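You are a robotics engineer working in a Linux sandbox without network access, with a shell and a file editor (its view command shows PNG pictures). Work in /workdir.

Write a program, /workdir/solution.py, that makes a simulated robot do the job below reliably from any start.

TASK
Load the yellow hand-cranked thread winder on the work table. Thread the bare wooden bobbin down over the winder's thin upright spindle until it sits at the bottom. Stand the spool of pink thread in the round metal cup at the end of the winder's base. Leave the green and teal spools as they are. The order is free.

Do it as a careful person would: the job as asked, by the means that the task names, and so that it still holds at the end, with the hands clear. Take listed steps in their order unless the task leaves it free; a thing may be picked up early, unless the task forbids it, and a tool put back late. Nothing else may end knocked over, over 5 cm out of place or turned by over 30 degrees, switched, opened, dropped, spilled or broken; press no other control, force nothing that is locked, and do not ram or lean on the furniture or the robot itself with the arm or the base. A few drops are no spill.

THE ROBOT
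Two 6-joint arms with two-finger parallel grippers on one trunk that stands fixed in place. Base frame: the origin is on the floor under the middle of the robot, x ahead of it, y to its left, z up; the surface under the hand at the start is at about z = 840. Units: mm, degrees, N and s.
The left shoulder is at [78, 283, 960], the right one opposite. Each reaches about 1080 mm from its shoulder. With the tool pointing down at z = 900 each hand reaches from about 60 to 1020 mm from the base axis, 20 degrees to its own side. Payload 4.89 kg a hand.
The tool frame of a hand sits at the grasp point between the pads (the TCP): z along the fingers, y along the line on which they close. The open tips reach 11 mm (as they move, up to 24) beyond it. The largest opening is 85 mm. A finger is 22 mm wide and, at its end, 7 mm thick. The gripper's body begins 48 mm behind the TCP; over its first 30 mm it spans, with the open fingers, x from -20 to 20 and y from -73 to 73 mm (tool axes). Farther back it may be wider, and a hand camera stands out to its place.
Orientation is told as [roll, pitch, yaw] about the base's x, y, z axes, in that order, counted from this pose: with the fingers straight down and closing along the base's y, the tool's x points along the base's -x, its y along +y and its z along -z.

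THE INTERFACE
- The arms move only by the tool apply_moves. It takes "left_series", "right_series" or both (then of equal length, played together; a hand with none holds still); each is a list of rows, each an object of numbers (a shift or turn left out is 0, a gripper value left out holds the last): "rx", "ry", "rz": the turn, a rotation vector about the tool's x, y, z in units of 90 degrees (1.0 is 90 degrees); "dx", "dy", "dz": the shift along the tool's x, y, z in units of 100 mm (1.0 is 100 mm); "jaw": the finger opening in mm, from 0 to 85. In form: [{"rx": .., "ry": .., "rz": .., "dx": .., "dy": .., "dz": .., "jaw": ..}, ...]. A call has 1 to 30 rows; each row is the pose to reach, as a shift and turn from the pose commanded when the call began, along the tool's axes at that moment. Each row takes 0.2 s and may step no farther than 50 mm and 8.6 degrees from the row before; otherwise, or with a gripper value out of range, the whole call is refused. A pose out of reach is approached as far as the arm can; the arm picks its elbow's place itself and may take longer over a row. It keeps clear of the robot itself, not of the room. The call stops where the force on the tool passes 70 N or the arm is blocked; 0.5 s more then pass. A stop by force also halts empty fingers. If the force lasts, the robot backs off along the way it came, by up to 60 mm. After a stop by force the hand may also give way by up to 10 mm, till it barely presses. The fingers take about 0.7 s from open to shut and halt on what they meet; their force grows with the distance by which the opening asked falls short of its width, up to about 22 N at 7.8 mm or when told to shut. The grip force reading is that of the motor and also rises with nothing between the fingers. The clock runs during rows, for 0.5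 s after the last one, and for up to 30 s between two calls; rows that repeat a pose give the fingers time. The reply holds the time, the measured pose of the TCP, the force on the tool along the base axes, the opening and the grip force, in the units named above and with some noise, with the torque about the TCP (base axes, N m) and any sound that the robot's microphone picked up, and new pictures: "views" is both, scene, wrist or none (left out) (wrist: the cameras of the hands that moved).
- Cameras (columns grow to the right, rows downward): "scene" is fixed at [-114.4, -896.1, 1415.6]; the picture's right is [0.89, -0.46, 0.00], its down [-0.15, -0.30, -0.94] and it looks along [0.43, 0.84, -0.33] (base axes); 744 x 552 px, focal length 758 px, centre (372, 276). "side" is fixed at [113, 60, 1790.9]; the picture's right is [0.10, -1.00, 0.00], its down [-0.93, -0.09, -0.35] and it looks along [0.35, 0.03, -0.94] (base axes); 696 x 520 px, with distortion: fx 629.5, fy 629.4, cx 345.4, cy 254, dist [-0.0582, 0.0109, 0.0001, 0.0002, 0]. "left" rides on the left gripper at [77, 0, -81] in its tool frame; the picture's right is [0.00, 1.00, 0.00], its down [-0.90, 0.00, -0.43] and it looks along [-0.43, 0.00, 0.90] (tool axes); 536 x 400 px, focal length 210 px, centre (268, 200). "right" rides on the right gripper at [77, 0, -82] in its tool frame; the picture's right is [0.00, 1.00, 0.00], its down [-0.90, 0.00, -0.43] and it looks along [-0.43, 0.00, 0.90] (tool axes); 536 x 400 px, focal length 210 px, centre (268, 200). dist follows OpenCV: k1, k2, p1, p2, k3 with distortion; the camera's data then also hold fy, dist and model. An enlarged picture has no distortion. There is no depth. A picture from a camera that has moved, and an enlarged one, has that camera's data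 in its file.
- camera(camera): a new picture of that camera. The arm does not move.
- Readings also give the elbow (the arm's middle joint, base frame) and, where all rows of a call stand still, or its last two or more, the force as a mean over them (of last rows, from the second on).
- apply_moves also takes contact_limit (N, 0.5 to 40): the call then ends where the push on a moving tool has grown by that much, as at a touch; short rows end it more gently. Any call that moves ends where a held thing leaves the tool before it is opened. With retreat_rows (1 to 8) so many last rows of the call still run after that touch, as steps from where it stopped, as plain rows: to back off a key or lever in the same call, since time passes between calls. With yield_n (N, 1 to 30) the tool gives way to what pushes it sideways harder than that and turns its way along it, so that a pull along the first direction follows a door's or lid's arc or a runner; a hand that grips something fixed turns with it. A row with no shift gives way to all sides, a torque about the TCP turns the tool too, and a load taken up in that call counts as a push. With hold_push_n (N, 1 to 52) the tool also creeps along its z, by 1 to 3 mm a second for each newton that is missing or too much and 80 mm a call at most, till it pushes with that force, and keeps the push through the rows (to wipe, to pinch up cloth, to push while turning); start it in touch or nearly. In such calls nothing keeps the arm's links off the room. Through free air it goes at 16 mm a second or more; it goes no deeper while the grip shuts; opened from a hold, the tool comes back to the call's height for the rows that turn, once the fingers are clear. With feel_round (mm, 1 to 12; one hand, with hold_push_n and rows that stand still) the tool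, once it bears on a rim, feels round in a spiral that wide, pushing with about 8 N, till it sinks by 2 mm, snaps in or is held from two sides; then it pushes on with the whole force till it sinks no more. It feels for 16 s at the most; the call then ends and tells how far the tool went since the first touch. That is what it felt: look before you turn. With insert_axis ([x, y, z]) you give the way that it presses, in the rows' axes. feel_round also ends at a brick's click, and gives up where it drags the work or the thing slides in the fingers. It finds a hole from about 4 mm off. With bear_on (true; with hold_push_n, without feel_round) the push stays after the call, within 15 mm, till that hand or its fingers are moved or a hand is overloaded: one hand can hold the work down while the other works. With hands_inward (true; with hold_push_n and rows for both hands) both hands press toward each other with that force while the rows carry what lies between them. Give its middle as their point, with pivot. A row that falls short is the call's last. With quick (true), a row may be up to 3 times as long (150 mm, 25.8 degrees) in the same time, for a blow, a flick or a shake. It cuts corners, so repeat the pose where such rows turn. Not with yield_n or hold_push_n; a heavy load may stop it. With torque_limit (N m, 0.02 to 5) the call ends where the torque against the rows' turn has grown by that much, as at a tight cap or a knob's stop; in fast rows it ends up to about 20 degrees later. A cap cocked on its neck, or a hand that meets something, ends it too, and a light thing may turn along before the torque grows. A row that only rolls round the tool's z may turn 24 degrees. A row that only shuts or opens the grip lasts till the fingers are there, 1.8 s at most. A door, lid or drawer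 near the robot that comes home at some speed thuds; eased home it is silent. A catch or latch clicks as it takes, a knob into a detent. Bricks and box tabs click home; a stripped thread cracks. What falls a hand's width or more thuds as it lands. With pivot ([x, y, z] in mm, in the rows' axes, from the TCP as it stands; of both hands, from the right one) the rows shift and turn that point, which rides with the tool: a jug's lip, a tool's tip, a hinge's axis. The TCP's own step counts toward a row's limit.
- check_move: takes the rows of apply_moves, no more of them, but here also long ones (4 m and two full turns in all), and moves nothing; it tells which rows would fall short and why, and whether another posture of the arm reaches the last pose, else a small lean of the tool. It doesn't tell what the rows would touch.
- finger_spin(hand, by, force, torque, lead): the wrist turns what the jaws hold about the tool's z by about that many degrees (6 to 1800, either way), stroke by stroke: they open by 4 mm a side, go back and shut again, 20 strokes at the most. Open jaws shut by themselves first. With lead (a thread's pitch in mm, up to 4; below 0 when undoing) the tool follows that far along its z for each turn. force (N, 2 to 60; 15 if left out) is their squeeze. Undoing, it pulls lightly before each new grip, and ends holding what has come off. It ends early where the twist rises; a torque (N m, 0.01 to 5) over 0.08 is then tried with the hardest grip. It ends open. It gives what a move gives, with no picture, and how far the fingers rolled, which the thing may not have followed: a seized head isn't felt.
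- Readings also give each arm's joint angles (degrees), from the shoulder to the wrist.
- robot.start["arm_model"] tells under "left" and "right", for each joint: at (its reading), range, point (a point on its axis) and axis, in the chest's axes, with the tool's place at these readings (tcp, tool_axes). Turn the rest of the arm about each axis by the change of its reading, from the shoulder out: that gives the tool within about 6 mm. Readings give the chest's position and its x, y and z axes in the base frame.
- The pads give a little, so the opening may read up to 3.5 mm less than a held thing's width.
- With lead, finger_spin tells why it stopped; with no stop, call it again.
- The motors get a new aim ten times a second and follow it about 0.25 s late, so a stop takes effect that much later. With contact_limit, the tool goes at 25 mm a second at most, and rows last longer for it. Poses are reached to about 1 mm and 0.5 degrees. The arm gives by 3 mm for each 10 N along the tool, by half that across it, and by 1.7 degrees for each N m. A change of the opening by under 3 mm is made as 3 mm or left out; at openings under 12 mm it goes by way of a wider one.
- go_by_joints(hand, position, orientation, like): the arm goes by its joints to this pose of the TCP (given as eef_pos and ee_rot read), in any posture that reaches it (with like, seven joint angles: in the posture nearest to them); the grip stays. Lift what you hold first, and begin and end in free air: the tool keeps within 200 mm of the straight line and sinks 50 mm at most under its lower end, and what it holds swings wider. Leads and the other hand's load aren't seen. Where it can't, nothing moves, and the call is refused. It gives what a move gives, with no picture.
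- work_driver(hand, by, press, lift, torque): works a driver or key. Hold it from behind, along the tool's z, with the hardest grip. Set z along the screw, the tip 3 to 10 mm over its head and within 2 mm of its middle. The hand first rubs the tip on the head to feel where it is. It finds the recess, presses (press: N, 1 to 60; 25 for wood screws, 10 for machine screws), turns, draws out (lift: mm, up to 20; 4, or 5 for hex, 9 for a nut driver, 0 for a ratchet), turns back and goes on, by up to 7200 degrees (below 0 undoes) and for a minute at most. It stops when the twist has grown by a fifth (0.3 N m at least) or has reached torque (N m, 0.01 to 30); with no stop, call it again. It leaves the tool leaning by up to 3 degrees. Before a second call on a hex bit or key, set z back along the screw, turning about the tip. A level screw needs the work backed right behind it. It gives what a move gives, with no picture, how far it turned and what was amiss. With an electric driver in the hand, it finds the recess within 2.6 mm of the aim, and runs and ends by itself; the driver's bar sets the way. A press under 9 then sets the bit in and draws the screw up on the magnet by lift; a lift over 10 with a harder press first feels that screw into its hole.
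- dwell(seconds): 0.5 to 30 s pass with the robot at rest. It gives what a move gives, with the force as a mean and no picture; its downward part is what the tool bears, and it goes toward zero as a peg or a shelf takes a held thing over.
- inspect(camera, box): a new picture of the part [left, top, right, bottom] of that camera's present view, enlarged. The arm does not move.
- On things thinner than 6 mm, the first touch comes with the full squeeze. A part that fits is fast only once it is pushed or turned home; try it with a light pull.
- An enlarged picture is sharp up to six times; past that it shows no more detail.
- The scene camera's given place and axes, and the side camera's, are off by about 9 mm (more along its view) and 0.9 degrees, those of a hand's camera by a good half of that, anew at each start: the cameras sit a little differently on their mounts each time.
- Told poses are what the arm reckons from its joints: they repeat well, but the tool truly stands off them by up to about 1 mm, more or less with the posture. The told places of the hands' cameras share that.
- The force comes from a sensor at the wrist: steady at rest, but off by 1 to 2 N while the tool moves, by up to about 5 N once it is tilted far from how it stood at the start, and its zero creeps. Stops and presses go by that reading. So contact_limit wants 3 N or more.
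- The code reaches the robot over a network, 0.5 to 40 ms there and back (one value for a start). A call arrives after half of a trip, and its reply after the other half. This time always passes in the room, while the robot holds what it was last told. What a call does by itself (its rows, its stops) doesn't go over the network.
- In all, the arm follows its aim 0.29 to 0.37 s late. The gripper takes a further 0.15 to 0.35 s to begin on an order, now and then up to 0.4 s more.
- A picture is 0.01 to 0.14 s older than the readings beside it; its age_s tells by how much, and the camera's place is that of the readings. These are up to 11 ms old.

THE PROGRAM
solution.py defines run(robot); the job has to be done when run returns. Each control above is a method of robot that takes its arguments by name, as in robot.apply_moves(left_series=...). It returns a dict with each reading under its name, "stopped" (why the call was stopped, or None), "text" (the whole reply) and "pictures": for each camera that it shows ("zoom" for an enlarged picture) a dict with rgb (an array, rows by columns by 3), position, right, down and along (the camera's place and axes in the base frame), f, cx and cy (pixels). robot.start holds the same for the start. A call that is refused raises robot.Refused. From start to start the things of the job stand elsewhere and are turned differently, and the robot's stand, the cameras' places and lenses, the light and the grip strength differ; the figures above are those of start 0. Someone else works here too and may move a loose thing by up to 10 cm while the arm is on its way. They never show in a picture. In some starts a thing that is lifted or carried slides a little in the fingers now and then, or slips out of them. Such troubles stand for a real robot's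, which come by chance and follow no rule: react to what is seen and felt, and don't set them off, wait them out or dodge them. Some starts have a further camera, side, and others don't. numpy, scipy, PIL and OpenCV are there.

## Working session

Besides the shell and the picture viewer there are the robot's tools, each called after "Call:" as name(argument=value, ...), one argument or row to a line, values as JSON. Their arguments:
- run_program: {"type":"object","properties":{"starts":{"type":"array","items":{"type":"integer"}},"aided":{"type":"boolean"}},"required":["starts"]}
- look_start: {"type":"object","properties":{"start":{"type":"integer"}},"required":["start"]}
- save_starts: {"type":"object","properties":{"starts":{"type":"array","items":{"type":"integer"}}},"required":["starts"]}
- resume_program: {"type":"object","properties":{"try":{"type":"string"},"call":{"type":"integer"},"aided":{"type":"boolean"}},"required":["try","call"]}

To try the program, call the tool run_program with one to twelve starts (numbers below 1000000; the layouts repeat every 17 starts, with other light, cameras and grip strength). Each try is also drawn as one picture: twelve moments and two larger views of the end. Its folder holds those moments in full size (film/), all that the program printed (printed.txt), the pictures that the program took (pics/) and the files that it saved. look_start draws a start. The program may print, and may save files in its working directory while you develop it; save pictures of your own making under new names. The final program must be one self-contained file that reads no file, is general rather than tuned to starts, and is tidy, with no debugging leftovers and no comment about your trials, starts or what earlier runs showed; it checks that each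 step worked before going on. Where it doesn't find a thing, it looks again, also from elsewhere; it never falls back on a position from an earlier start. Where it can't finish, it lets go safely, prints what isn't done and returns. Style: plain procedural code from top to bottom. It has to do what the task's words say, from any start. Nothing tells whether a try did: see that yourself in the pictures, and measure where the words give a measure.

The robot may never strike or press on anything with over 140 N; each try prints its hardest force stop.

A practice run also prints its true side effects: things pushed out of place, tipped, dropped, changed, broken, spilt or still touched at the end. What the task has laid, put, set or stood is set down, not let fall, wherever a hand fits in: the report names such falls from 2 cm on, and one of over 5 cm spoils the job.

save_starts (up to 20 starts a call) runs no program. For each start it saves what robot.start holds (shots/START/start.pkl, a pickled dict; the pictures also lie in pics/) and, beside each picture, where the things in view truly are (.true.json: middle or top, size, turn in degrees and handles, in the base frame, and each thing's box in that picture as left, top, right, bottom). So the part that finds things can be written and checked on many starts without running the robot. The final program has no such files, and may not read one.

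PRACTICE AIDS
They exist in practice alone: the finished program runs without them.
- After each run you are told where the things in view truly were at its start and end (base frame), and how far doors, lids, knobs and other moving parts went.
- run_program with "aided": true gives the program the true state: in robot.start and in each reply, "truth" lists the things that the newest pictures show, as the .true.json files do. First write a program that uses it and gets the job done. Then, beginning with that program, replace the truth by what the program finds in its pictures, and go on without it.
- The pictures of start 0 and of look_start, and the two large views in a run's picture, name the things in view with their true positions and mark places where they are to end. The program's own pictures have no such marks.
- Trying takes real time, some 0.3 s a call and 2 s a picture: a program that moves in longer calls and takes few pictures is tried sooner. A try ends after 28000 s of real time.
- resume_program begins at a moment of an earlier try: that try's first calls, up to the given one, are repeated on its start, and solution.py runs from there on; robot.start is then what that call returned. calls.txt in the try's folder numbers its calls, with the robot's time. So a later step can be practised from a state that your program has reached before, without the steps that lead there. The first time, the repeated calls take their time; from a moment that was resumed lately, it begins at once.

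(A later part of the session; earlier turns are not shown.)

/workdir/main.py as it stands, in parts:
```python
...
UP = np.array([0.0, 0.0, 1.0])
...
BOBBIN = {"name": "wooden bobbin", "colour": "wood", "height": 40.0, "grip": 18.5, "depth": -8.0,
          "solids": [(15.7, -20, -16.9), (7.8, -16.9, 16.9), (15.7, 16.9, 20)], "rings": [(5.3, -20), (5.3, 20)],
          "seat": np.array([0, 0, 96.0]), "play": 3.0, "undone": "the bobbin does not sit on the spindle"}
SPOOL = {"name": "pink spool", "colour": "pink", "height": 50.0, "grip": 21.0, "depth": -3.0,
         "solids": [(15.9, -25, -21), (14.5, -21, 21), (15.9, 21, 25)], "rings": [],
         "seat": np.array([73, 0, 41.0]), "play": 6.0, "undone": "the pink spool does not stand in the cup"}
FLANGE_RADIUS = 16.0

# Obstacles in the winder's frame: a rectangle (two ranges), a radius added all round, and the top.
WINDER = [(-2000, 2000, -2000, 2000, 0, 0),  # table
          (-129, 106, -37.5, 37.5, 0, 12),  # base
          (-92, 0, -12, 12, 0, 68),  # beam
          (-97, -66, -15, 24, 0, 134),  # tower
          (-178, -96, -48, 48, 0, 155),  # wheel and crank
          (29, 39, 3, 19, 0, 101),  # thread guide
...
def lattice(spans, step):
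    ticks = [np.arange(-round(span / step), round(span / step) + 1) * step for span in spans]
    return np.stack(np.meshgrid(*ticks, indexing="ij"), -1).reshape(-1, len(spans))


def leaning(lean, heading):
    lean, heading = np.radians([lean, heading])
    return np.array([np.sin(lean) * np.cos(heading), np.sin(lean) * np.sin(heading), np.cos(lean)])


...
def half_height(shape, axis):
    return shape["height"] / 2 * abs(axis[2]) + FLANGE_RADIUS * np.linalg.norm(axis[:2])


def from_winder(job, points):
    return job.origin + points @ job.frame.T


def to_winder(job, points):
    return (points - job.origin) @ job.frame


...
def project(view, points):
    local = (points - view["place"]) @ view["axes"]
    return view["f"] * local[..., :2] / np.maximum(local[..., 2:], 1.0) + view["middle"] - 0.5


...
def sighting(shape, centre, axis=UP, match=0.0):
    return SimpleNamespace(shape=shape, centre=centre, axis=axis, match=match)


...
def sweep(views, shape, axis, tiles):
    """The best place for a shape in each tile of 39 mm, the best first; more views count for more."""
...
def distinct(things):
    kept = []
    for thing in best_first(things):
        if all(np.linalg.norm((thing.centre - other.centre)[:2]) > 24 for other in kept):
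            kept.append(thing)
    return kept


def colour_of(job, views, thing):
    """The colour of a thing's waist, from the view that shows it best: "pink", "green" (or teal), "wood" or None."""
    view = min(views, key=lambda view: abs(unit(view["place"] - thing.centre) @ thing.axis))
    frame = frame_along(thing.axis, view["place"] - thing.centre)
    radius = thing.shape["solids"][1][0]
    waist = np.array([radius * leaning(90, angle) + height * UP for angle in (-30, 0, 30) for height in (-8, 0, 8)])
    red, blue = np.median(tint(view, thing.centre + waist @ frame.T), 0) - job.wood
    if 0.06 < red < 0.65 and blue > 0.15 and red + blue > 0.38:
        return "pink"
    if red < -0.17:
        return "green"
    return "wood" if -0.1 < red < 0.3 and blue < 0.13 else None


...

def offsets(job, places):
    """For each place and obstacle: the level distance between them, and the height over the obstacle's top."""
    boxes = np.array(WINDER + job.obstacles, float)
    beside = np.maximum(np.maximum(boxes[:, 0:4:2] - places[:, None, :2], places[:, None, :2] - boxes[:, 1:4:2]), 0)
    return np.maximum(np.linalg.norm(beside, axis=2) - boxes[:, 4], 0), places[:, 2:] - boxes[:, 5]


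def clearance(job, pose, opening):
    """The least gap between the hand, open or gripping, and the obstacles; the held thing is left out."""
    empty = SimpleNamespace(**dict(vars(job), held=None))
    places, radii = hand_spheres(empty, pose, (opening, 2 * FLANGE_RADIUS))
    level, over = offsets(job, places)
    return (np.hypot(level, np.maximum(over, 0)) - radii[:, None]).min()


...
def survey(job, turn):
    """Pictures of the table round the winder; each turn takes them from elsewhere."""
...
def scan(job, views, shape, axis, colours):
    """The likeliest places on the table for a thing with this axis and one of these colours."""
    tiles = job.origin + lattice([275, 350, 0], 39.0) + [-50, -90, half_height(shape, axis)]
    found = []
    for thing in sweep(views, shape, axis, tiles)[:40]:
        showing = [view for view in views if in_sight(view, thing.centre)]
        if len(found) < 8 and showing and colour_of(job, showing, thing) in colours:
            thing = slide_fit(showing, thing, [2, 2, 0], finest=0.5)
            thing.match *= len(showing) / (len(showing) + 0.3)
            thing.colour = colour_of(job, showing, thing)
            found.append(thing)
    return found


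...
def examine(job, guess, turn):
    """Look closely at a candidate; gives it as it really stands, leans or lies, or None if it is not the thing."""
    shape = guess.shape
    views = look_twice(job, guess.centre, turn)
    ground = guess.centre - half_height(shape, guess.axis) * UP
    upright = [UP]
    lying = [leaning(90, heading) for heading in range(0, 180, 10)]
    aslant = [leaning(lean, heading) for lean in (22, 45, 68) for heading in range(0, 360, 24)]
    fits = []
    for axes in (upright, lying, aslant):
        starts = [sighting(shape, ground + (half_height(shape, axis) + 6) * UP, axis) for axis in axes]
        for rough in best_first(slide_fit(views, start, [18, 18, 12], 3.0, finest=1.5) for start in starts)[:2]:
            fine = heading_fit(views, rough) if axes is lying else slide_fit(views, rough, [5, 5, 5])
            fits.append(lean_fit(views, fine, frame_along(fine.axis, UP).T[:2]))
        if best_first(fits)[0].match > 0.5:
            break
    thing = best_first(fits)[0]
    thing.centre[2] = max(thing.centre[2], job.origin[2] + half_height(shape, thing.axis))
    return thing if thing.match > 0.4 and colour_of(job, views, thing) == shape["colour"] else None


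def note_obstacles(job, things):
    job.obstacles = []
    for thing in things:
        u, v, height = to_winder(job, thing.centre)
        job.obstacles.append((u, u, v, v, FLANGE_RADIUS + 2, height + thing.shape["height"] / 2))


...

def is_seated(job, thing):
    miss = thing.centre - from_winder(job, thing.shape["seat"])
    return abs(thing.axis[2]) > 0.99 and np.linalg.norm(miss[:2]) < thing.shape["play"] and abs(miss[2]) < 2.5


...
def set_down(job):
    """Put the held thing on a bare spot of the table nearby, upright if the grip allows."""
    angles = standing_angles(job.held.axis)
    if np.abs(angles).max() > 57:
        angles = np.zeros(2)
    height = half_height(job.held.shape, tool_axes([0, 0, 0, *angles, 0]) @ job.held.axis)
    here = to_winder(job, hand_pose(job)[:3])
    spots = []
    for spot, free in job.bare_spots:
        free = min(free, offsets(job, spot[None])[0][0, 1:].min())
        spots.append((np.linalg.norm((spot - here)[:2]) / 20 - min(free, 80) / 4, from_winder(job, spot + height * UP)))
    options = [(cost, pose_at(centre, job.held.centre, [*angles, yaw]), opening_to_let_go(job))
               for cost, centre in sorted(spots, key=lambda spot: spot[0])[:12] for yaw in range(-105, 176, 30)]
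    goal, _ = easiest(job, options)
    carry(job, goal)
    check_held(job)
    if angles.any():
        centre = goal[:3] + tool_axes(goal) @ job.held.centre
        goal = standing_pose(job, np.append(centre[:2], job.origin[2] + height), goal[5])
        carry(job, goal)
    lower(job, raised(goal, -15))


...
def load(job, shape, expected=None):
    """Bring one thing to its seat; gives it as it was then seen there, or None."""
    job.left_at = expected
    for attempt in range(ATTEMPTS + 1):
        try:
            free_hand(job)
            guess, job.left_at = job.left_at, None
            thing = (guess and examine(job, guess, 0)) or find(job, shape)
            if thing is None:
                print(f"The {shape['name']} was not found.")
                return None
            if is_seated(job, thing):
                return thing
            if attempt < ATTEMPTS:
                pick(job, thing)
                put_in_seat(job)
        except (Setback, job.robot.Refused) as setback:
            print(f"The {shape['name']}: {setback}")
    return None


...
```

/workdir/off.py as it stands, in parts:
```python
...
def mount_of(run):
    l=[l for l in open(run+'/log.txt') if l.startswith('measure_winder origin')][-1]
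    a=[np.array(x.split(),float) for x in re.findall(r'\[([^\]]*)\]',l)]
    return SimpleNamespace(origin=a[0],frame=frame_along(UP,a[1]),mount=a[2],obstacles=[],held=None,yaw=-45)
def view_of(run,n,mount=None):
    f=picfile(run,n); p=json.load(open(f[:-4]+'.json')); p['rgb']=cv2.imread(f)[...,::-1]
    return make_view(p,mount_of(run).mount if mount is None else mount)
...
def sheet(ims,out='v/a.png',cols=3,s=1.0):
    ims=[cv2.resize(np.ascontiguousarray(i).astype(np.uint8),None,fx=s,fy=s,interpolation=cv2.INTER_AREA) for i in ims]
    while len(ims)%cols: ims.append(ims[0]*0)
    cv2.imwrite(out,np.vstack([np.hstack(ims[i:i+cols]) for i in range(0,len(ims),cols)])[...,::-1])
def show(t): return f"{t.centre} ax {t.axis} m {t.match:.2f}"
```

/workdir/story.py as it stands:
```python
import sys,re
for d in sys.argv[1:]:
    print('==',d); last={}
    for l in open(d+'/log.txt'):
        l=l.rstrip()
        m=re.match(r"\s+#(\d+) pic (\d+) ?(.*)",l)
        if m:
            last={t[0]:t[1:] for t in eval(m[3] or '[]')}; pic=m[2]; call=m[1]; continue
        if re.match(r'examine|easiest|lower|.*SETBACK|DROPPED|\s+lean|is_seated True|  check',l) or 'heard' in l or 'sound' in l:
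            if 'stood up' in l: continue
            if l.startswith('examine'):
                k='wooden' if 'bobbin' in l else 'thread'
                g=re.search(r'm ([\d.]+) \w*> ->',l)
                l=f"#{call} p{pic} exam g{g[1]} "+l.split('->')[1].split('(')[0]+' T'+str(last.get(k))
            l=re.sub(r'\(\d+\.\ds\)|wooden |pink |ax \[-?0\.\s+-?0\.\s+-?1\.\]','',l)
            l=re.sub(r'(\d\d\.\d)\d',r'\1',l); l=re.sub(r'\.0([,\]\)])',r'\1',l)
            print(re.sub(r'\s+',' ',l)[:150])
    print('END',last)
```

```bash
cd /workdir && cp main_v3.py solution.py && md5sum solution.py && python3 story.py runs/014_start44 | cut -c1-150 | uniq -c | cut -c6- | head -90
```

```text
98a71f7e15e9483619d320b787852feb  solution.py
 1 == runs/014_start44
 1 #32 p15 exam g0.58 <bobbin [373.8 86.5 860.5] m 0.69 > T([374, 87, 860], 0, 69)
 1 easiest [373.8 86.5 871.0 0. 0. 15. ] open 60 gap 7.6 
 1 DROPPED
 2  lean <bobbin [ 597.8 -215.2 870.4] m 0.50 >
 1 #59 p24 exam g0.25 <bobbin [ 597.8 -215.2 870.4] m 0.50 > T([469, 52, 867], 90, 84)
 1 easiest [ 597.8 -215.2 880.9 0. 0. -45. ] open 60 gap 17.5 
 1  lean <bobbin [ 595.0 -212.2 860.3] ax [-0.26 0.26 0.93] m 0.41 >
 1 lower -5.4 
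 1 pick SETBACK it has slid too far in the fingers
 2  lean <bobbin [ 597.2 -214.2 870.2] m 0.48 >
 1 #77 p29 exam g0.00 <bobbin [ 597.2 -214.2 870.2] m 0.48 > T([469, 52, 867], 90, 84)
 1 easiest [ 597.2 -214.2 880.7 0. 0. -45. ] open 60 gap 17.3 
 1 easiest [404.5 -8.02 870.2 -0.3 -0.2 -45. ] open 47.4 gap 6.7 
 1 set_down SETBACK the hand did not get to its place
 1 easiest [404.5 -8.02 870.2 -0.3 -0.2 -45. ] open 47.4 gap 6.7 
 1 lower 25.8 
 2  lean <bobbin [403.9 -7.99 870.1] m 0.47 >
 1 #104 p35 exam g0.00 <bobbin [403.9 -7.99 870.2] m 0.47 > T([459, 16, 855], 90, 50)
 1 easiest [403.9 -7.99 880.7 0. 0. -45. ] open 60 gap 17.3 
 1 lower 26.4 
 1 lower 26.6 
 1 lower 26.1 
 1 lower 26.7 
 1 lower 26.4 
 1 lower 26.1 
 1 lower 26.5 
 1 lower 26.8 
 1 put_in_seat SETBACK it does not go down into its seat
 1 easiest [573.6 162.1 869.1 -0.2 0.3 -45. ] open 47.4 gap 5.7 
 1 lower 25.9 
 1 #162 p51 exam g0.00 <bobbin [573.0 161.6 870] m 0.40 > T([459, 16, 855], 90, 50)
 1 easiest [573.0 161.6 880.5 0. 0. -45. ] open 60 gap 17.2 
 1 lower 27.0 
 1 lower 26.6 
 1 lower 26.4 
 1 lower 26.6 
 1 lower 26.5 
 2 lower 26.4 
 1 lower 26.7 
 1 put_in_seat SETBACK it does not go down into its seat
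 1 easiest [573.3 162.0 868.7 0.2 0.3 -45. ] open 47.4 gap 5.3 
 1 lower 25.6 
 1  lean <bobbin [572.6 161.7 869.9] m 0.41 >
 1  lean <bobbin [572.6 161.9 869.9] m 0.41 >
 1 #220 p67 exam g0.00 <bobbin [572.6 161.7 869.9] m 0.41 > T([459, 16, 855], 90, 50)
 1 easiest [572.6 161.7 880.4 0. 0. -45. ] open 60 gap 17.1 
 1 lower 26.6 
 1 lower 26.8 
 2 lower 26.3 
 1 lower 26.7 
 1 lower 26.9 
 1 lower 26.7 
 1 lower 26.5 
 1 put_in_seat SETBACK it does not go down into its seat
 1 easiest [573.6 161.9 869.2 0.01 -0.34 -45. ] open 47.4 gap 5.8 
 1 lower 25.3 
 2  lean <bobbin [573.3 161.4 870.2] m 0.43 >
 1 #278 p83 exam g0.00 <bobbin [573.3 161.4 870.2] m 0.43 > T([459, 16, 855], 90, 50)
 1 easiest [573.3 161.4 880.7 0. 0. -45. ] open 60 gap 17.3 
 1 lower 26.7 
 1 lower 26.5 
 1 lower 26.8 
 1 lower 26.5 
 1 lower 26.7 
 1 lower 26.5 
 1 lower 26.6 
 1 lower 26.5 
 1 put_in_seat SETBACK it does not go down into its seat
 1 easiest [573.2 162.1 869.4 0.21 0.16 -45. ] open 47.4 gap 5.9 
 1 lower 25.5 
 1  lean <bobbin [573.7 162.5 869.7] ax [-0.01 -0.05 1. ] m 0.38 >
 1  lean <bobbin [572.1 161.7 868.7] ax [ 0.07 -0. 1. ] m 0.36 >
 1 #336 p99 exam g0.00 <bobbin [573.4 161.5 869.8] m 0.40 > T([459, 16, 855], 90, 50)
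 1 easiest [573.4 161.5 880.3 0. 0. -45. ] open 60 gap 17.0 
 1 lower 26.2 
 2 lower 26.7 
 1 lower 26.5 
 2 lower 26.4 
 2 lower 26.8 
 1 put_in_seat SETBACK it does not go down into its seat
 1 easiest [573.0 162.6 869.7 -0.2 -0.2 -45. ] open 47.4 gap 6.3 
 1 lower 25.3 
 1  lean <bobbin [573.1 161.3 869.7] m 0.40 >
 1  lean <bobbin [573.2 160.9 869.6] ax [-0. 0.03 1. ] m 0.38 >
 1 #394 p115 exam g0.00 None T([459, 16, 855], 90, 50)
 1  lean <bobbin [458.4 16.0 855.7] ax [-0.77 0.64 0. ] m 0.77 >
 1 #407 p121 exam g0.42 <bobbin [458.4 16.0 856.2] ax [-0.77 0.64 0. ] m 0.77 > T([459, 16, 855], 90, 50)
 1 easiest [458.4 16.0 875.2 0. 0. 50. ] open 54.0 gap 11.8 
 1 easiest [417.9 -21.4 876.6 0. 0. -45. ] open 57.0 gap 13.3 
```

```bash
cd /workdir && python3 story.py runs/014_start40 | cut -c1-150 | sed -n 18,50p; python3 story.py runs/014_start35 | cut -c1-150
```

```text
#134 p45 exam g0.00 <bobbin [438.2 28.5 861.3] m 0.64 > T([438, 29, 860], 0, -37)
easiest [438.2 28.5 871.8 0. 0. -45. ] open 60 gap 7.9 
lower -0.0 
#157 p52 exam g0.00 <bobbin [523.9 113.2 936.7] m 0.71 > T([523, 113, 936], 0, -37)
is_seated True 
#171 p58 exam g0.55 <spool [ 496.9 -110.5 866] m 0.56 > T([496, -110, 865], 0, -8)
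easiest [ 496.9 -110.5 884.0 0. 0. -45. ] open 60 gap 20.1 
DROPPED
 lean <spool [381.5 100.0 856.5] ax [0.03 1. 0. ] m 0.73 >
#198 p67 exam g0.36 <spool [381.5 100.0 856.7] ax [0.03 1. 0. ] m 0.73 > T([381, 100, 855], 90, 178)
easiest [380.5 69.4 868.2 0. 40. -92. ] open 60 gap 4.1 
easiest [400.3 9.48 896.7 0.26 -50.1 -45. ] open 49.0 gap 29.0 
lower 14.5 
#220 p73 exam g0.00 <spool [410.2 -0.44 866.1] m 0.53 > T([410, 0, 865], 180, -99)
easiest [410.2 -0.44 884.1 0. 0. -45. ] open 60 gap 20.2 
put_in_seat SETBACK this grip leaves the fingers no room at the seat
easiest [566.1 240.4 885.4 -0.3 0.1 -45. ] open 49.0 gap 21.4 
lower 14.2 
#246 p81 exam g0.00 <spool [565.1 240.6 866] m 0.60 > T([565, 241, 865], 180, -99)
easiest [565.1 240.6 884.0 0. 0. -45. ] open 60 gap 20.1 
put_in_seat SETBACK this grip leaves the fingers no room at the seat
easiest [565.7 240.4 885.2 0.1 0.1 -45. ] open 49.0 gap 21.3 
lower 14.0 
#272 p89 exam g0.00 <spool [565.2 240.2 866.6] m 0.56 > T([565, 241, 865], 180, -99)
easiest [565.2 240.2 884.6 0. 0. -45. ] open 60 gap 20.7 
put_in_seat SETBACK this grip leaves the fingers no room at the seat
easiest [566.4 240.0 884.9 0.2 -0.1 -45. ] open 49.0 gap 20.9 
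lower 14.6 
 lean <spool [567.0 240.5 864.6] ax [-0.02 -0.03 1. ] m 0.50 >
#298 p97 exam g0.00 <spool [567.0 240.5 866.3] ax [-0.02 -0.03 1. ] m 0.50 > T([566, 241, 865], 180, -98)
easiest [566.6 239.9 884.3 0. 0. -45. ] open 60 gap 20.4 
put_in_seat SETBACK this grip leaves the fingers no room at the seat
easiest [565.7 240.3 885.9 -2.23 -0.51 -45. ] open 49.0 gap 21.2 
== runs/014_start35
#32 p15 exam g0.52 <bobbin [266.1 13.5 860.7] m 0.63 > T([267, 13, 860], 0, -43)
easiest [266.1 13.5 871.2 0. 0. -45. ] open 60 gap 7.3 
DROPPED
 lean <bobbin [389.3 -38.4 855.2] ax [0.94 0.34 0. ] m 0.72 >
#59 p24 exam g0.40 <bobbin [389.3 -38.4 856.7] ax [0.94 0.34 0. ] m 0.72 > T([390, -40, 855], 90, -71)
easiest [362.8 -48.1 868.2 0. -40. 20. ] open 60 gap 4.1 
easiest [ 341.4 -46.6 890.2 0. 50. -105. ] open 46.7 gap 27.6 
set_down SETBACK stopped in row 25 (right hand): the held thing left the tool; the commanded pose is now the measured one
#87 p33 exam g0.45 <bobbin [404.0 -78.9 856.7] ax [-0.37 0.93 0. ] m 0.72 > T([405, -80, 855], 90, -157)
easiest [393.5 -52.9 868.2 0. 40. 112. ] open 60 gap 4.1 
easiest [379.1 -11.6 889.7 -0.16 -50.1 -45. ] open 46.7 gap 22.0 
lower 14.4 
#111 p39 exam g0.00 <bobbin [387.8 -20.8 861.1 ] m 0.73 > T([389, -22, 860], 180, 112)
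easiest [387.8 -20.8 871.6 0. 0. -45. ] open 60 gap 7.7 
DROPPED
#138 p48 exam g0.59 <bobbin [491.6 -39.7 861.1 ] m 0.64 > T([493, -41, 860], 180, 140)
easiest [493.7 -39.7 871.8 0. -15. 0. ] open 60 gap 6.7 
lower 0.5 
#161 p55 exam g0.00 <bobbin [487.6 78.0 936.9] m 0.67 > TNone
is_seated True 
#175 p61 exam g0.62 <spool [ 413.4 -121.9 866.6 ] m 0.60 > TNone
easiest [ 413.4 -121.9 884.6 0. 0. -45. ] open 60 gap 20.7 
DROPPED
 lean <spool [502.4 -29.2 856.1 ] ax [-0.67 0.74 -0. ] m 0.82 >
#202 p70 exam g0.58 <spool [502.4 -29.2 856.7] ax [-0.67 0.74 -0. ] m 0.82 > T([503, -30, 855], 90, -139)
easiest [499.5 -31.8 871.2 0. -15. 42. ] open 64.0 gap 6.1 
easiest [415.8 -49.3 871.9 0. 0. -45. ] open 66.9 gap 8.0 
lower 15.7 
#224 p76 exam g0.00 <spool [412.0 -45.1 856.7] ax [0.69 0.72 0. ] m 0.70 > T([413, -46, 855], 90, 135)
easiest [390.7 -67.2 868.2 0. -40. 46. ] open 60 gap 4.1 
 lean <spool [413.5 -43.3 865.9] ax [ 0.67 0.69 -0.27] m 0.79 >
easiest [ 398.9 -72.4 901.4 -0.08 34.1 -105. ] open 49.0 gap 36.7 
lower 16.3 
#248 p82 exam g0.00 <spool [397.0 -74.4 865.8] m 0.64 > T([398, -75, 865], 0, 56)
easiest [397.0 -74.4 883.8 0. 0. -45. ] open 60 gap 20.0 
lower -0.1 
#271 p89 exam g0.00 <spool [434.5 130.9 882.4] m 0.67 > T([435, 130, 881], 0, 56)
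is_seated True 
#276 p91 exam g0.67 <bobbin [487.1 77.9 937.2] m 0.76 > T([488, 77, 936], 180, 58)
is_seated True 
END {'wooden': ([488.0, 77.0, 936.0], 180, 58.0), 'thread': ([435.0, 130.0, 881.0], 0, 56.0)}
```

```bash
cd /workdir && grep -E "^find|^scan" runs/014_start40/log.txt | grep -A1 -B3 "^find" | grep "^find" | cut -c1-200; echo; grep -E "^scan" runs/014_start40/log.txt | awk 'length>330' | tail -2 | sed 's/ax \[0. 0. 1.\]//g' | cut -c1-520; echo; grep -m1 measure_winder runs/014_start40/log.txt; echo; python3 - <<'EOF'
import re
for l in open('/workdir/runs/014_start35/log.txt'):
    m=re.match(r'\s+#(\d+) t (\S+) (\[.*?\]) (\[.*?\]) F (\[.*?\]) w (\S+)',l)
    n=int(m[1]) if m else None
    if m and (118<=n<=153 or 184<=n<=218) and eval(m[3])[2]<1030: print(m[1],m[2],m[3],m[4],m[5],m[6],l[m.end():].strip()[5:90])
EOF
```

```text
find obst [[-139.0, 177.0, 50.0], [-286.0, 234.0, 50.0], [-340.0, 234.0, 50.0]] spots 248 wood [ 0.08 -0.23] (2.4s)
find obst [[-139.0, 177.0, 50.0], [-286.0, 235.0, 50.0], [-340.0, 234.0, 50.0], [66.0, -1.0, 50.0]] spots 246 wood [ 0.08 -0.24] (17.5s)
find obst [[-139.0, 177.0, 50.0], [-285.0, 234.0, 50.0], [-340.0, 234.0, 50.0], [66.0, -1.0, 50.0]] spots 248 wood [ 0.08 -0.23] (19.4s)
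find obst [[-286.0, 235.0, 50.0], [-340.0, 234.0, 50.0], [67.0, -1.0, 50.0], [-0.0, -0.0, 116.0]] spots 250 wood [ 0.07 -0.23] (1.8s)
find obst [[-286.0, 235.0, 50.0], [-340.0, 234.0, 50.0], [67.0, -1.0, 50.0], [-0.0, -0.0, 116.0]] spots 231 wood [ 0.08 -0.23] (11.7s)

scan [<pink spool [ 558.58 -255.08  865.79]  m 0.50 green>, <pink spool [ 597.58 -293.58  865.79]  m 0.32 green>, <pink spool [477.08 160.92 865.79]  m 0.28 green>, <pink spool [374.58 104.92 865.79]  m 0.17 pink>, <pink spool [ 254.58 -100.58  865.79]  m 0.14 green>] (0.5s)
scan [<wooden bobbin [583.58  52.92 860.79]  m 0.18 wood>, <wooden bobbin [ 284.08 -115.58  860.79]  m 0.16 None>, <wooden bobbin [ 617.08 -332.08  860.79]  m 0.16 wood>, <wooden bobbin [528.58 109.92 860.79]  m 0.15 wood>, <wooden bobbin [ 681.08 -107.08  860.79]  m 0.14 wood>] (0.5s)

measure_winder origin [523.58 112.92 840.79] u [-0.71  0.71  0.  ] mount [-3.28  1.03  4.07 -0.28 -0.4   0.22] (2.0s)

119 226.6 [387.6, -21.4, 871.8] [0.2, 0.3, -45.4] [-0.4, 0.1, 1.5] 29.7 
120 228.2 [388.8, -21.1, 886.8] [-0.4, 0.2, -44.9] [-0.4, 0.3, 1.0] 29.7 
122 233.1 [480.3, -10.7, 1007.0] [0.8, 0.1, -71.3] [-0.3, 0.3, 0.4] 29.7 
123 235.1 [481.1, -11.5, 939.9] [0.3, -35.8, -71.2] [-0.3, 1.2, 0.0] 29.7 
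124 236.8 [477.5, -13.6, 938.2] [0.8, -35.7, -71.5] [-12.0, -6.9, -0.4] 48.8 
141 265.6 [494.7, -39.4, 932.2] [0.4, -15.1, 0.0] [-0.5, 0.2, 1.6] 60.5 
142 266.7 [493.5, -39.7, 931.1] [-0.1, -15.2, 0.2] [-0.7, -0.2, 1.2] 60.5 
144 270.1 [493.2, -39.3, 871.9] [-0.1, -15.1, -0.3] [-1.0, -0.1, 0.9] 60.5 
146 272.8 [493.2, -39.3, 872.1] [-0.1, -15.1, -0.3] [-1.2, 0.3, 1.0] 31.5 
147 274.5 [494.4, -40.2, 887.3] [-0.2, -14.7, 0.2] [-0.6, 0.2, 0.5] 31.5 
149 278.0 [417.0, 5.8, 888.1] [0.1, -15.0, -45.0] [-0.5, 0.6, 0.0] 31.5 
151 282.5 [487.8, 77.6, 981.4] [0.2, -15.1, -45.0] [-0.7, -0.2, 0.1] 31.5 
153 284.6 [487.9, 76.4, 981.2] [-0.2, -14.8, -44.9] [-0.5, 0.3, 0.1] 31.5 
184 333.2 [413.9, -123.3, 900.9] [0.2, 0.0, -44.8] [-0.6, 0.5, -0.1] 30.8 
186 337.8 [476.0, -13.2, 986.6] [-0.6, 0.0, -68.0] [-1.0, 0.6, 0.5] 30.8 
187 339.9 [476.6, -13.6, 945.7] [-0.4, 35.0, -68.1] [-1.1, -0.1, 1.2] 30.8 
188 341.4 [472.5, -12.7, 947.0] [0.7, 34.6, -67.4] [-16.5, -0.1, 5.4] 48.8 
205 381.5 [500.1, -31.7, 931.2] [-0.3, -14.8, 41.9] [-1.5, -0.1, 1.6] 64.4 
206 382.5 [498.8, -32.1, 931.2] [0.1, -15.1, 41.8] [-0.6, 0.0, 1.2] 64.4 
208 386.0 [500.2, -32.6, 871.0] [0.1, -15.0, 42.3] [-1.4, 0.4, 1.1] 64.4 
210 388.4 [500.1, -32.5, 871.2] [0.1, -15.0, 42.3] [-1.0, 0.3, 1.4] 49.9 
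215 400.3 [416.0, -48.8, 916.5] [0.2, 0.1, -44.9] [-1.1, 0.7, 0.6] 49.9 
216 401.6 [415.5, -48.7, 887.3] [0.2, 0.1, -44.9] [-0.4, -0.1, 0.9] 49.9 
218 403.7 [415.9, -49.7, 872.6] [0.1, 0.1, -44.9] [-1.4, 0.9, 1.7] 49.9 stopped in row 3 (right hand): the force on the tool changed by as muc
```

View /workdir/runs/014_start35/film.png

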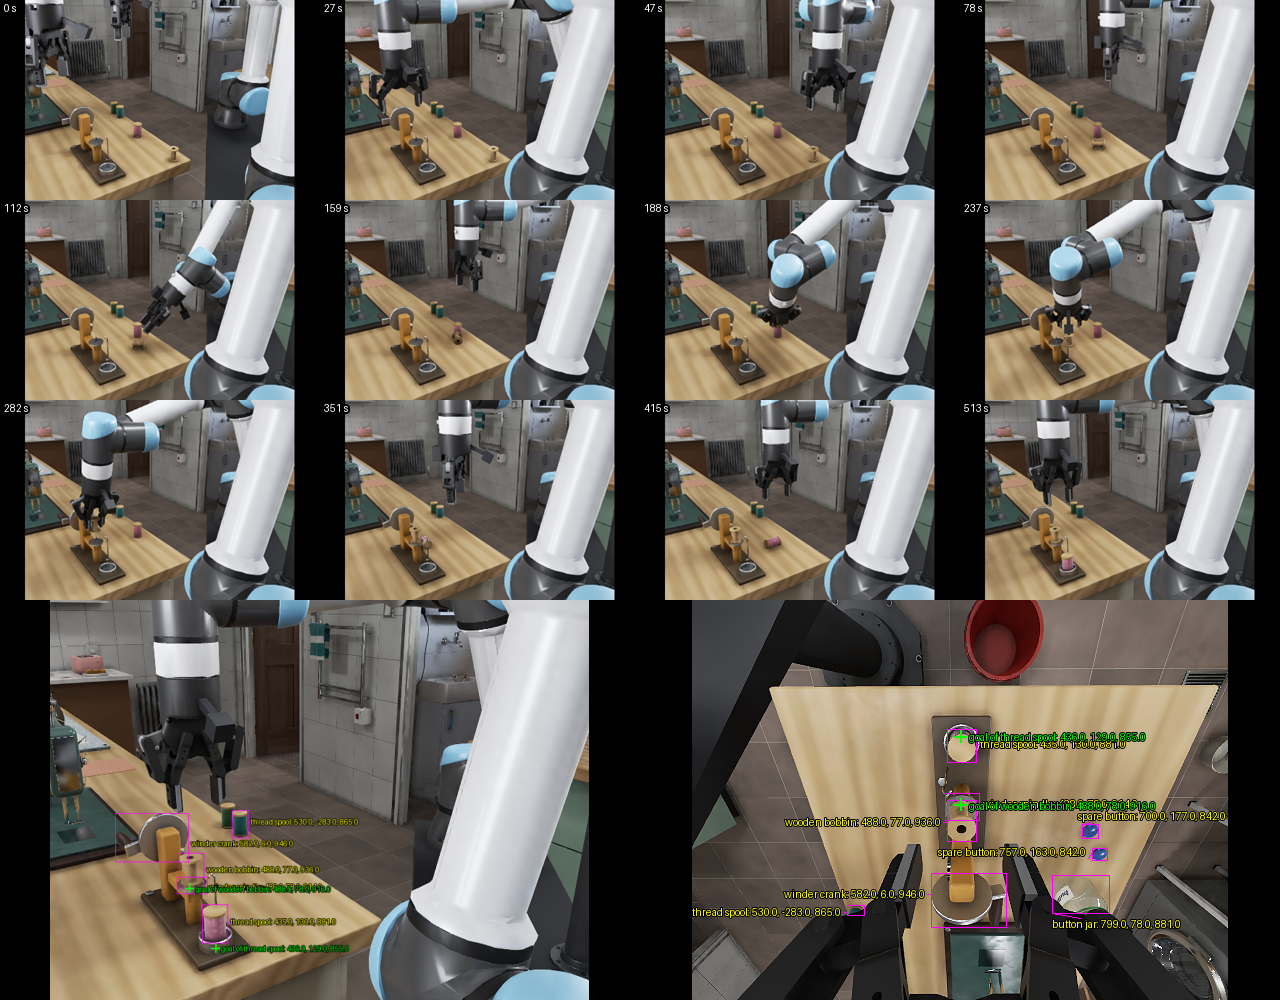

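```bash
cd /workdir && python3 - <<'EOF'
s=open('main.py').read()
def rep(a,b,n=1):
    global s
    assert s.count(a)==n,(a,s.count(a))
    s=s.replace(a,b)

# colour: sampled just inside the flanges' radius, where no flange hides it
rep('''    radius = thing.shape["solids"][1][0]
    waist = np.array([radius * leaning(90, angle) + height * UP for angle in (-30, 0, 30) for height in (-8, 0, 8)])
''','''    waist = np.array([THREAD_RADIUS * leaning(90, angle) + height * UP
                      for angle in (-20, 0, 20) for height in (-8, 0, 8)])
''')
rep('FLANGE_RADIUS = 16.0\n','FLANGE_RADIUS = 16.0\nTHREAD_RADIUS = 14.5\nBASE_HEIGHT = 12.0\n')
rep('(-129, 106, -37.5, 37.5, 0, 12),  # base','(-129, 106, -37.5, 37.5, 0, BASE_HEIGHT),  # base')

rep('''def offsets(job, places):
    """For each place and obstacle: the level distance between them, and the height over the obstacle's top."""
    boxes = np.array(WINDER + job.obstacles, float)
''','''def offsets(places, obstacles):
    """For each place and obstacle: the level distance between them, and the height over the obstacle's top."""
    boxes = np.array(obstacles, float)
''')
rep('level, over = offsets(job, places)','level, over = offsets(places, WINDER + job.obstacles)',2)
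rep('offsets(job, spot[None])[0][0, 1:].min()','offsets(spot[None], WINDER[1:] + job.obstacles)[0].min()')
rep('''def clearance(job, pose, opening):''','''def winder_height(job, point, reach):
    """How high the winder rises over the table within this level distance of a point."""
    level, _ = offsets(to_winder(job, point)[None], WINDER)
    return np.array(WINDER)[level[0] <= reach, -1].max()


def clearance(job, pose, opening):''')

rep('''    """The likeliest places on the table for a thing with this axis and one of these colours."""
    tiles = job.origin + lattice([275, 350, 0], 39.0) + [-50, -90, half_height(shape, axis)]
    found = []
    for thing in sweep(views, shape, axis, tiles)[:40]:
''','''    """The likeliest places on the table or the winder's base for a thing with this axis and one of these colours."""
    on_table = job.origin + lattice([275, 350, 0], 39.0) + [-50, -90, 0]
    on_base = from_winder(job, lattice([100, 20, 0], 20.0) + [-10, 0, BASE_HEIGHT])
    found = []
    for thing in sweep(views, shape, axis, np.vstack([on_table, on_base[::2]]) + half_height(shape, axis) * UP)[:40]:
''')

rep('''    thing.centre[2] = max(thing.centre[2], job.origin[2] + half_height(shape, thing.axis))
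    return thing if thing.match > 0.4 and colour_of(job, views, thing) == shape["colour"] else None
''','''    bottom = thing.centre[2] - half_height(shape, thing.axis) - job.origin[2]
    supported = bottom < winder_height(job, thing.centre, 30) + 6
    if thing.match < 0.4 or not supported or colour_of(job, views, thing) != shape["colour"]:
        return None
    return sighting(shape, thing.centre - min(bottom, 0) * UP, thing.axis, thing.match)
''')

old=s[s.index("def note_obstacles"):s.index("def is_seated")]
rep(old,'''def standing_things(job, views):
    found = scan(job, views, SPOOL, UP, ("pink", "green")) + scan(job, views, BOBBIN, UP, ("wood",))
    return distinct([thing for thing in found if thing.match > 0.28])


def guesses_for(job, views, shape, standing, turn):
    """Where a thing may be, the likeliest place first; each turn gives more places."""
    found = list(standing)
    if turn or not any(thing.colour == shape["colour"] and thing.match > 0.42 for thing in standing):
        for heading in range(0, 180, 12):
            found += scan(job, views, shape, leaning(90, heading), (shape["colour"],))
    guesses = [thing for thing in distinct(found) if thing.colour == shape["colour"]][:1 + 2 * turn]
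    seats = [sighting(shape, from_winder(job, other["seat"])) for other in (BOBBIN, SPOOL)]
    return guesses + seats if turn else guesses


def note_obstacles(job, thing, standing):
    """Keep clear of what is loaded already and of whatever else stands on the bare table."""
    others = [other for other in job.loaded if other.shape is not thing.shape]
    others += [other for other in standing
               if np.linalg.norm((other.centre - thing.centre)[:2]) > 26 and not winder_height(job, other.centre, 8)]
    job.obstacles = []
    for other in others:
        u, v, height = to_winder(job, other.centre)
        job.obstacles.append((u, u, v, v, FLANGE_RADIUS + 2, height + other.shape["height"] / 2))


def find(job, shape, thing):
    """Look over the table and note what stands there; search for the thing, unless it has just been seen."""
    for turn in range(3):
        views = survey(job, turn)
        standing = standing_things(job, views)
        for guess in [] if thing else guesses_for(job, views, shape, standing, turn):
            thing = thing or examine(job, guess, turn)
        if thing:
            note_obstacles(job, thing, standing)
            return thing
    return None


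''')
rep('''            thing = (guess and examine(job, guess, 0)) or find(job, shape)
''','''            thing = guess and examine(job, guess, 0)
            if not (thing and is_seated(job, thing)):
                thing = find(job, shape, thing)
''')
open('main.py','w').write(s)
EOF
awk 'length>120{print FILENAME": "FNR": "length}' main.py
cat > t15.py <<'EOF'
import sys
from off import *
import main as M
run='runs/014_start44'; J=mount_of(run); J.wood=np.array([float(x) for x in re.search(r'wood \[([^\]]*)\]',open(run+'/log.txt').read())[1].split()]); J.loaded=[]
views=[view_of(run,n) for n in range(19,23)]
st=standing_things(J,views)
for t in st: print('standing',show(t),t.colour)
for t in guesses_for(J,views,BOBBIN,st,2): print('guess',show(t))
# the false bobbin
for pics,c in (((23,24),[597.8,-215.2,860]),((34,35),[403.9,-8,860]),((50,51),[573,161.6,860])):
    vs=[view_of(run,n) for n in pics]
    M.look_twice=lambda *a: vs
    t=sighting(BOBBIN,np.array(c)+[0,0,10.])
    print(pics,colour_of(J,vs,t),M.examine(J,sighting(BOBBIN,np.array(c,float)),0))
ims=[]
for v in views:
    c=project(v,np.array([469,52,867.])).astype(int); r=90
    ims.append(np.pad(v['rgb'],((400,400),(400,400),(0,0)))[c[1]+400-r:c[1]+400+r,c[0]+400-r:c[0]+400+r])
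sheet(ims,cols=4,s=1.6)
EOF
python3 t15.py
```

```text
standing [ 597.74 -215.09  865.26] ax [0. 0. 1.] m 0.50 green
standing [ 494.24 -115.59  865.26] ax [0. 0. 1.] m 0.41 pink
guess [469.01  51.88 868.26] ax [-0.98  0.21  0.  ] m 0.30
guess [549.25  17.64 868.26] ax [0.67 0.74 0.  ] m 0.22
guess [ 619.74 -187.09  856.26] ax [0.5  0.87 0.  ] m 0.22
guess [504.74  14.91 856.26] ax [0.67 0.74 0.  ] m 0.20
guess [ 624.24 -232.09  856.26] ax [0.5  0.87 0.  ] m 0.19
guess [487.74  77.41 936.26] ax [0. 0. 1.] m 0.00
guess [436.23 129.14 881.26] ax [0. 0. 1.] m 0.00
(23, 24) green None
(34, 35) green None
(50, 51) green None
```

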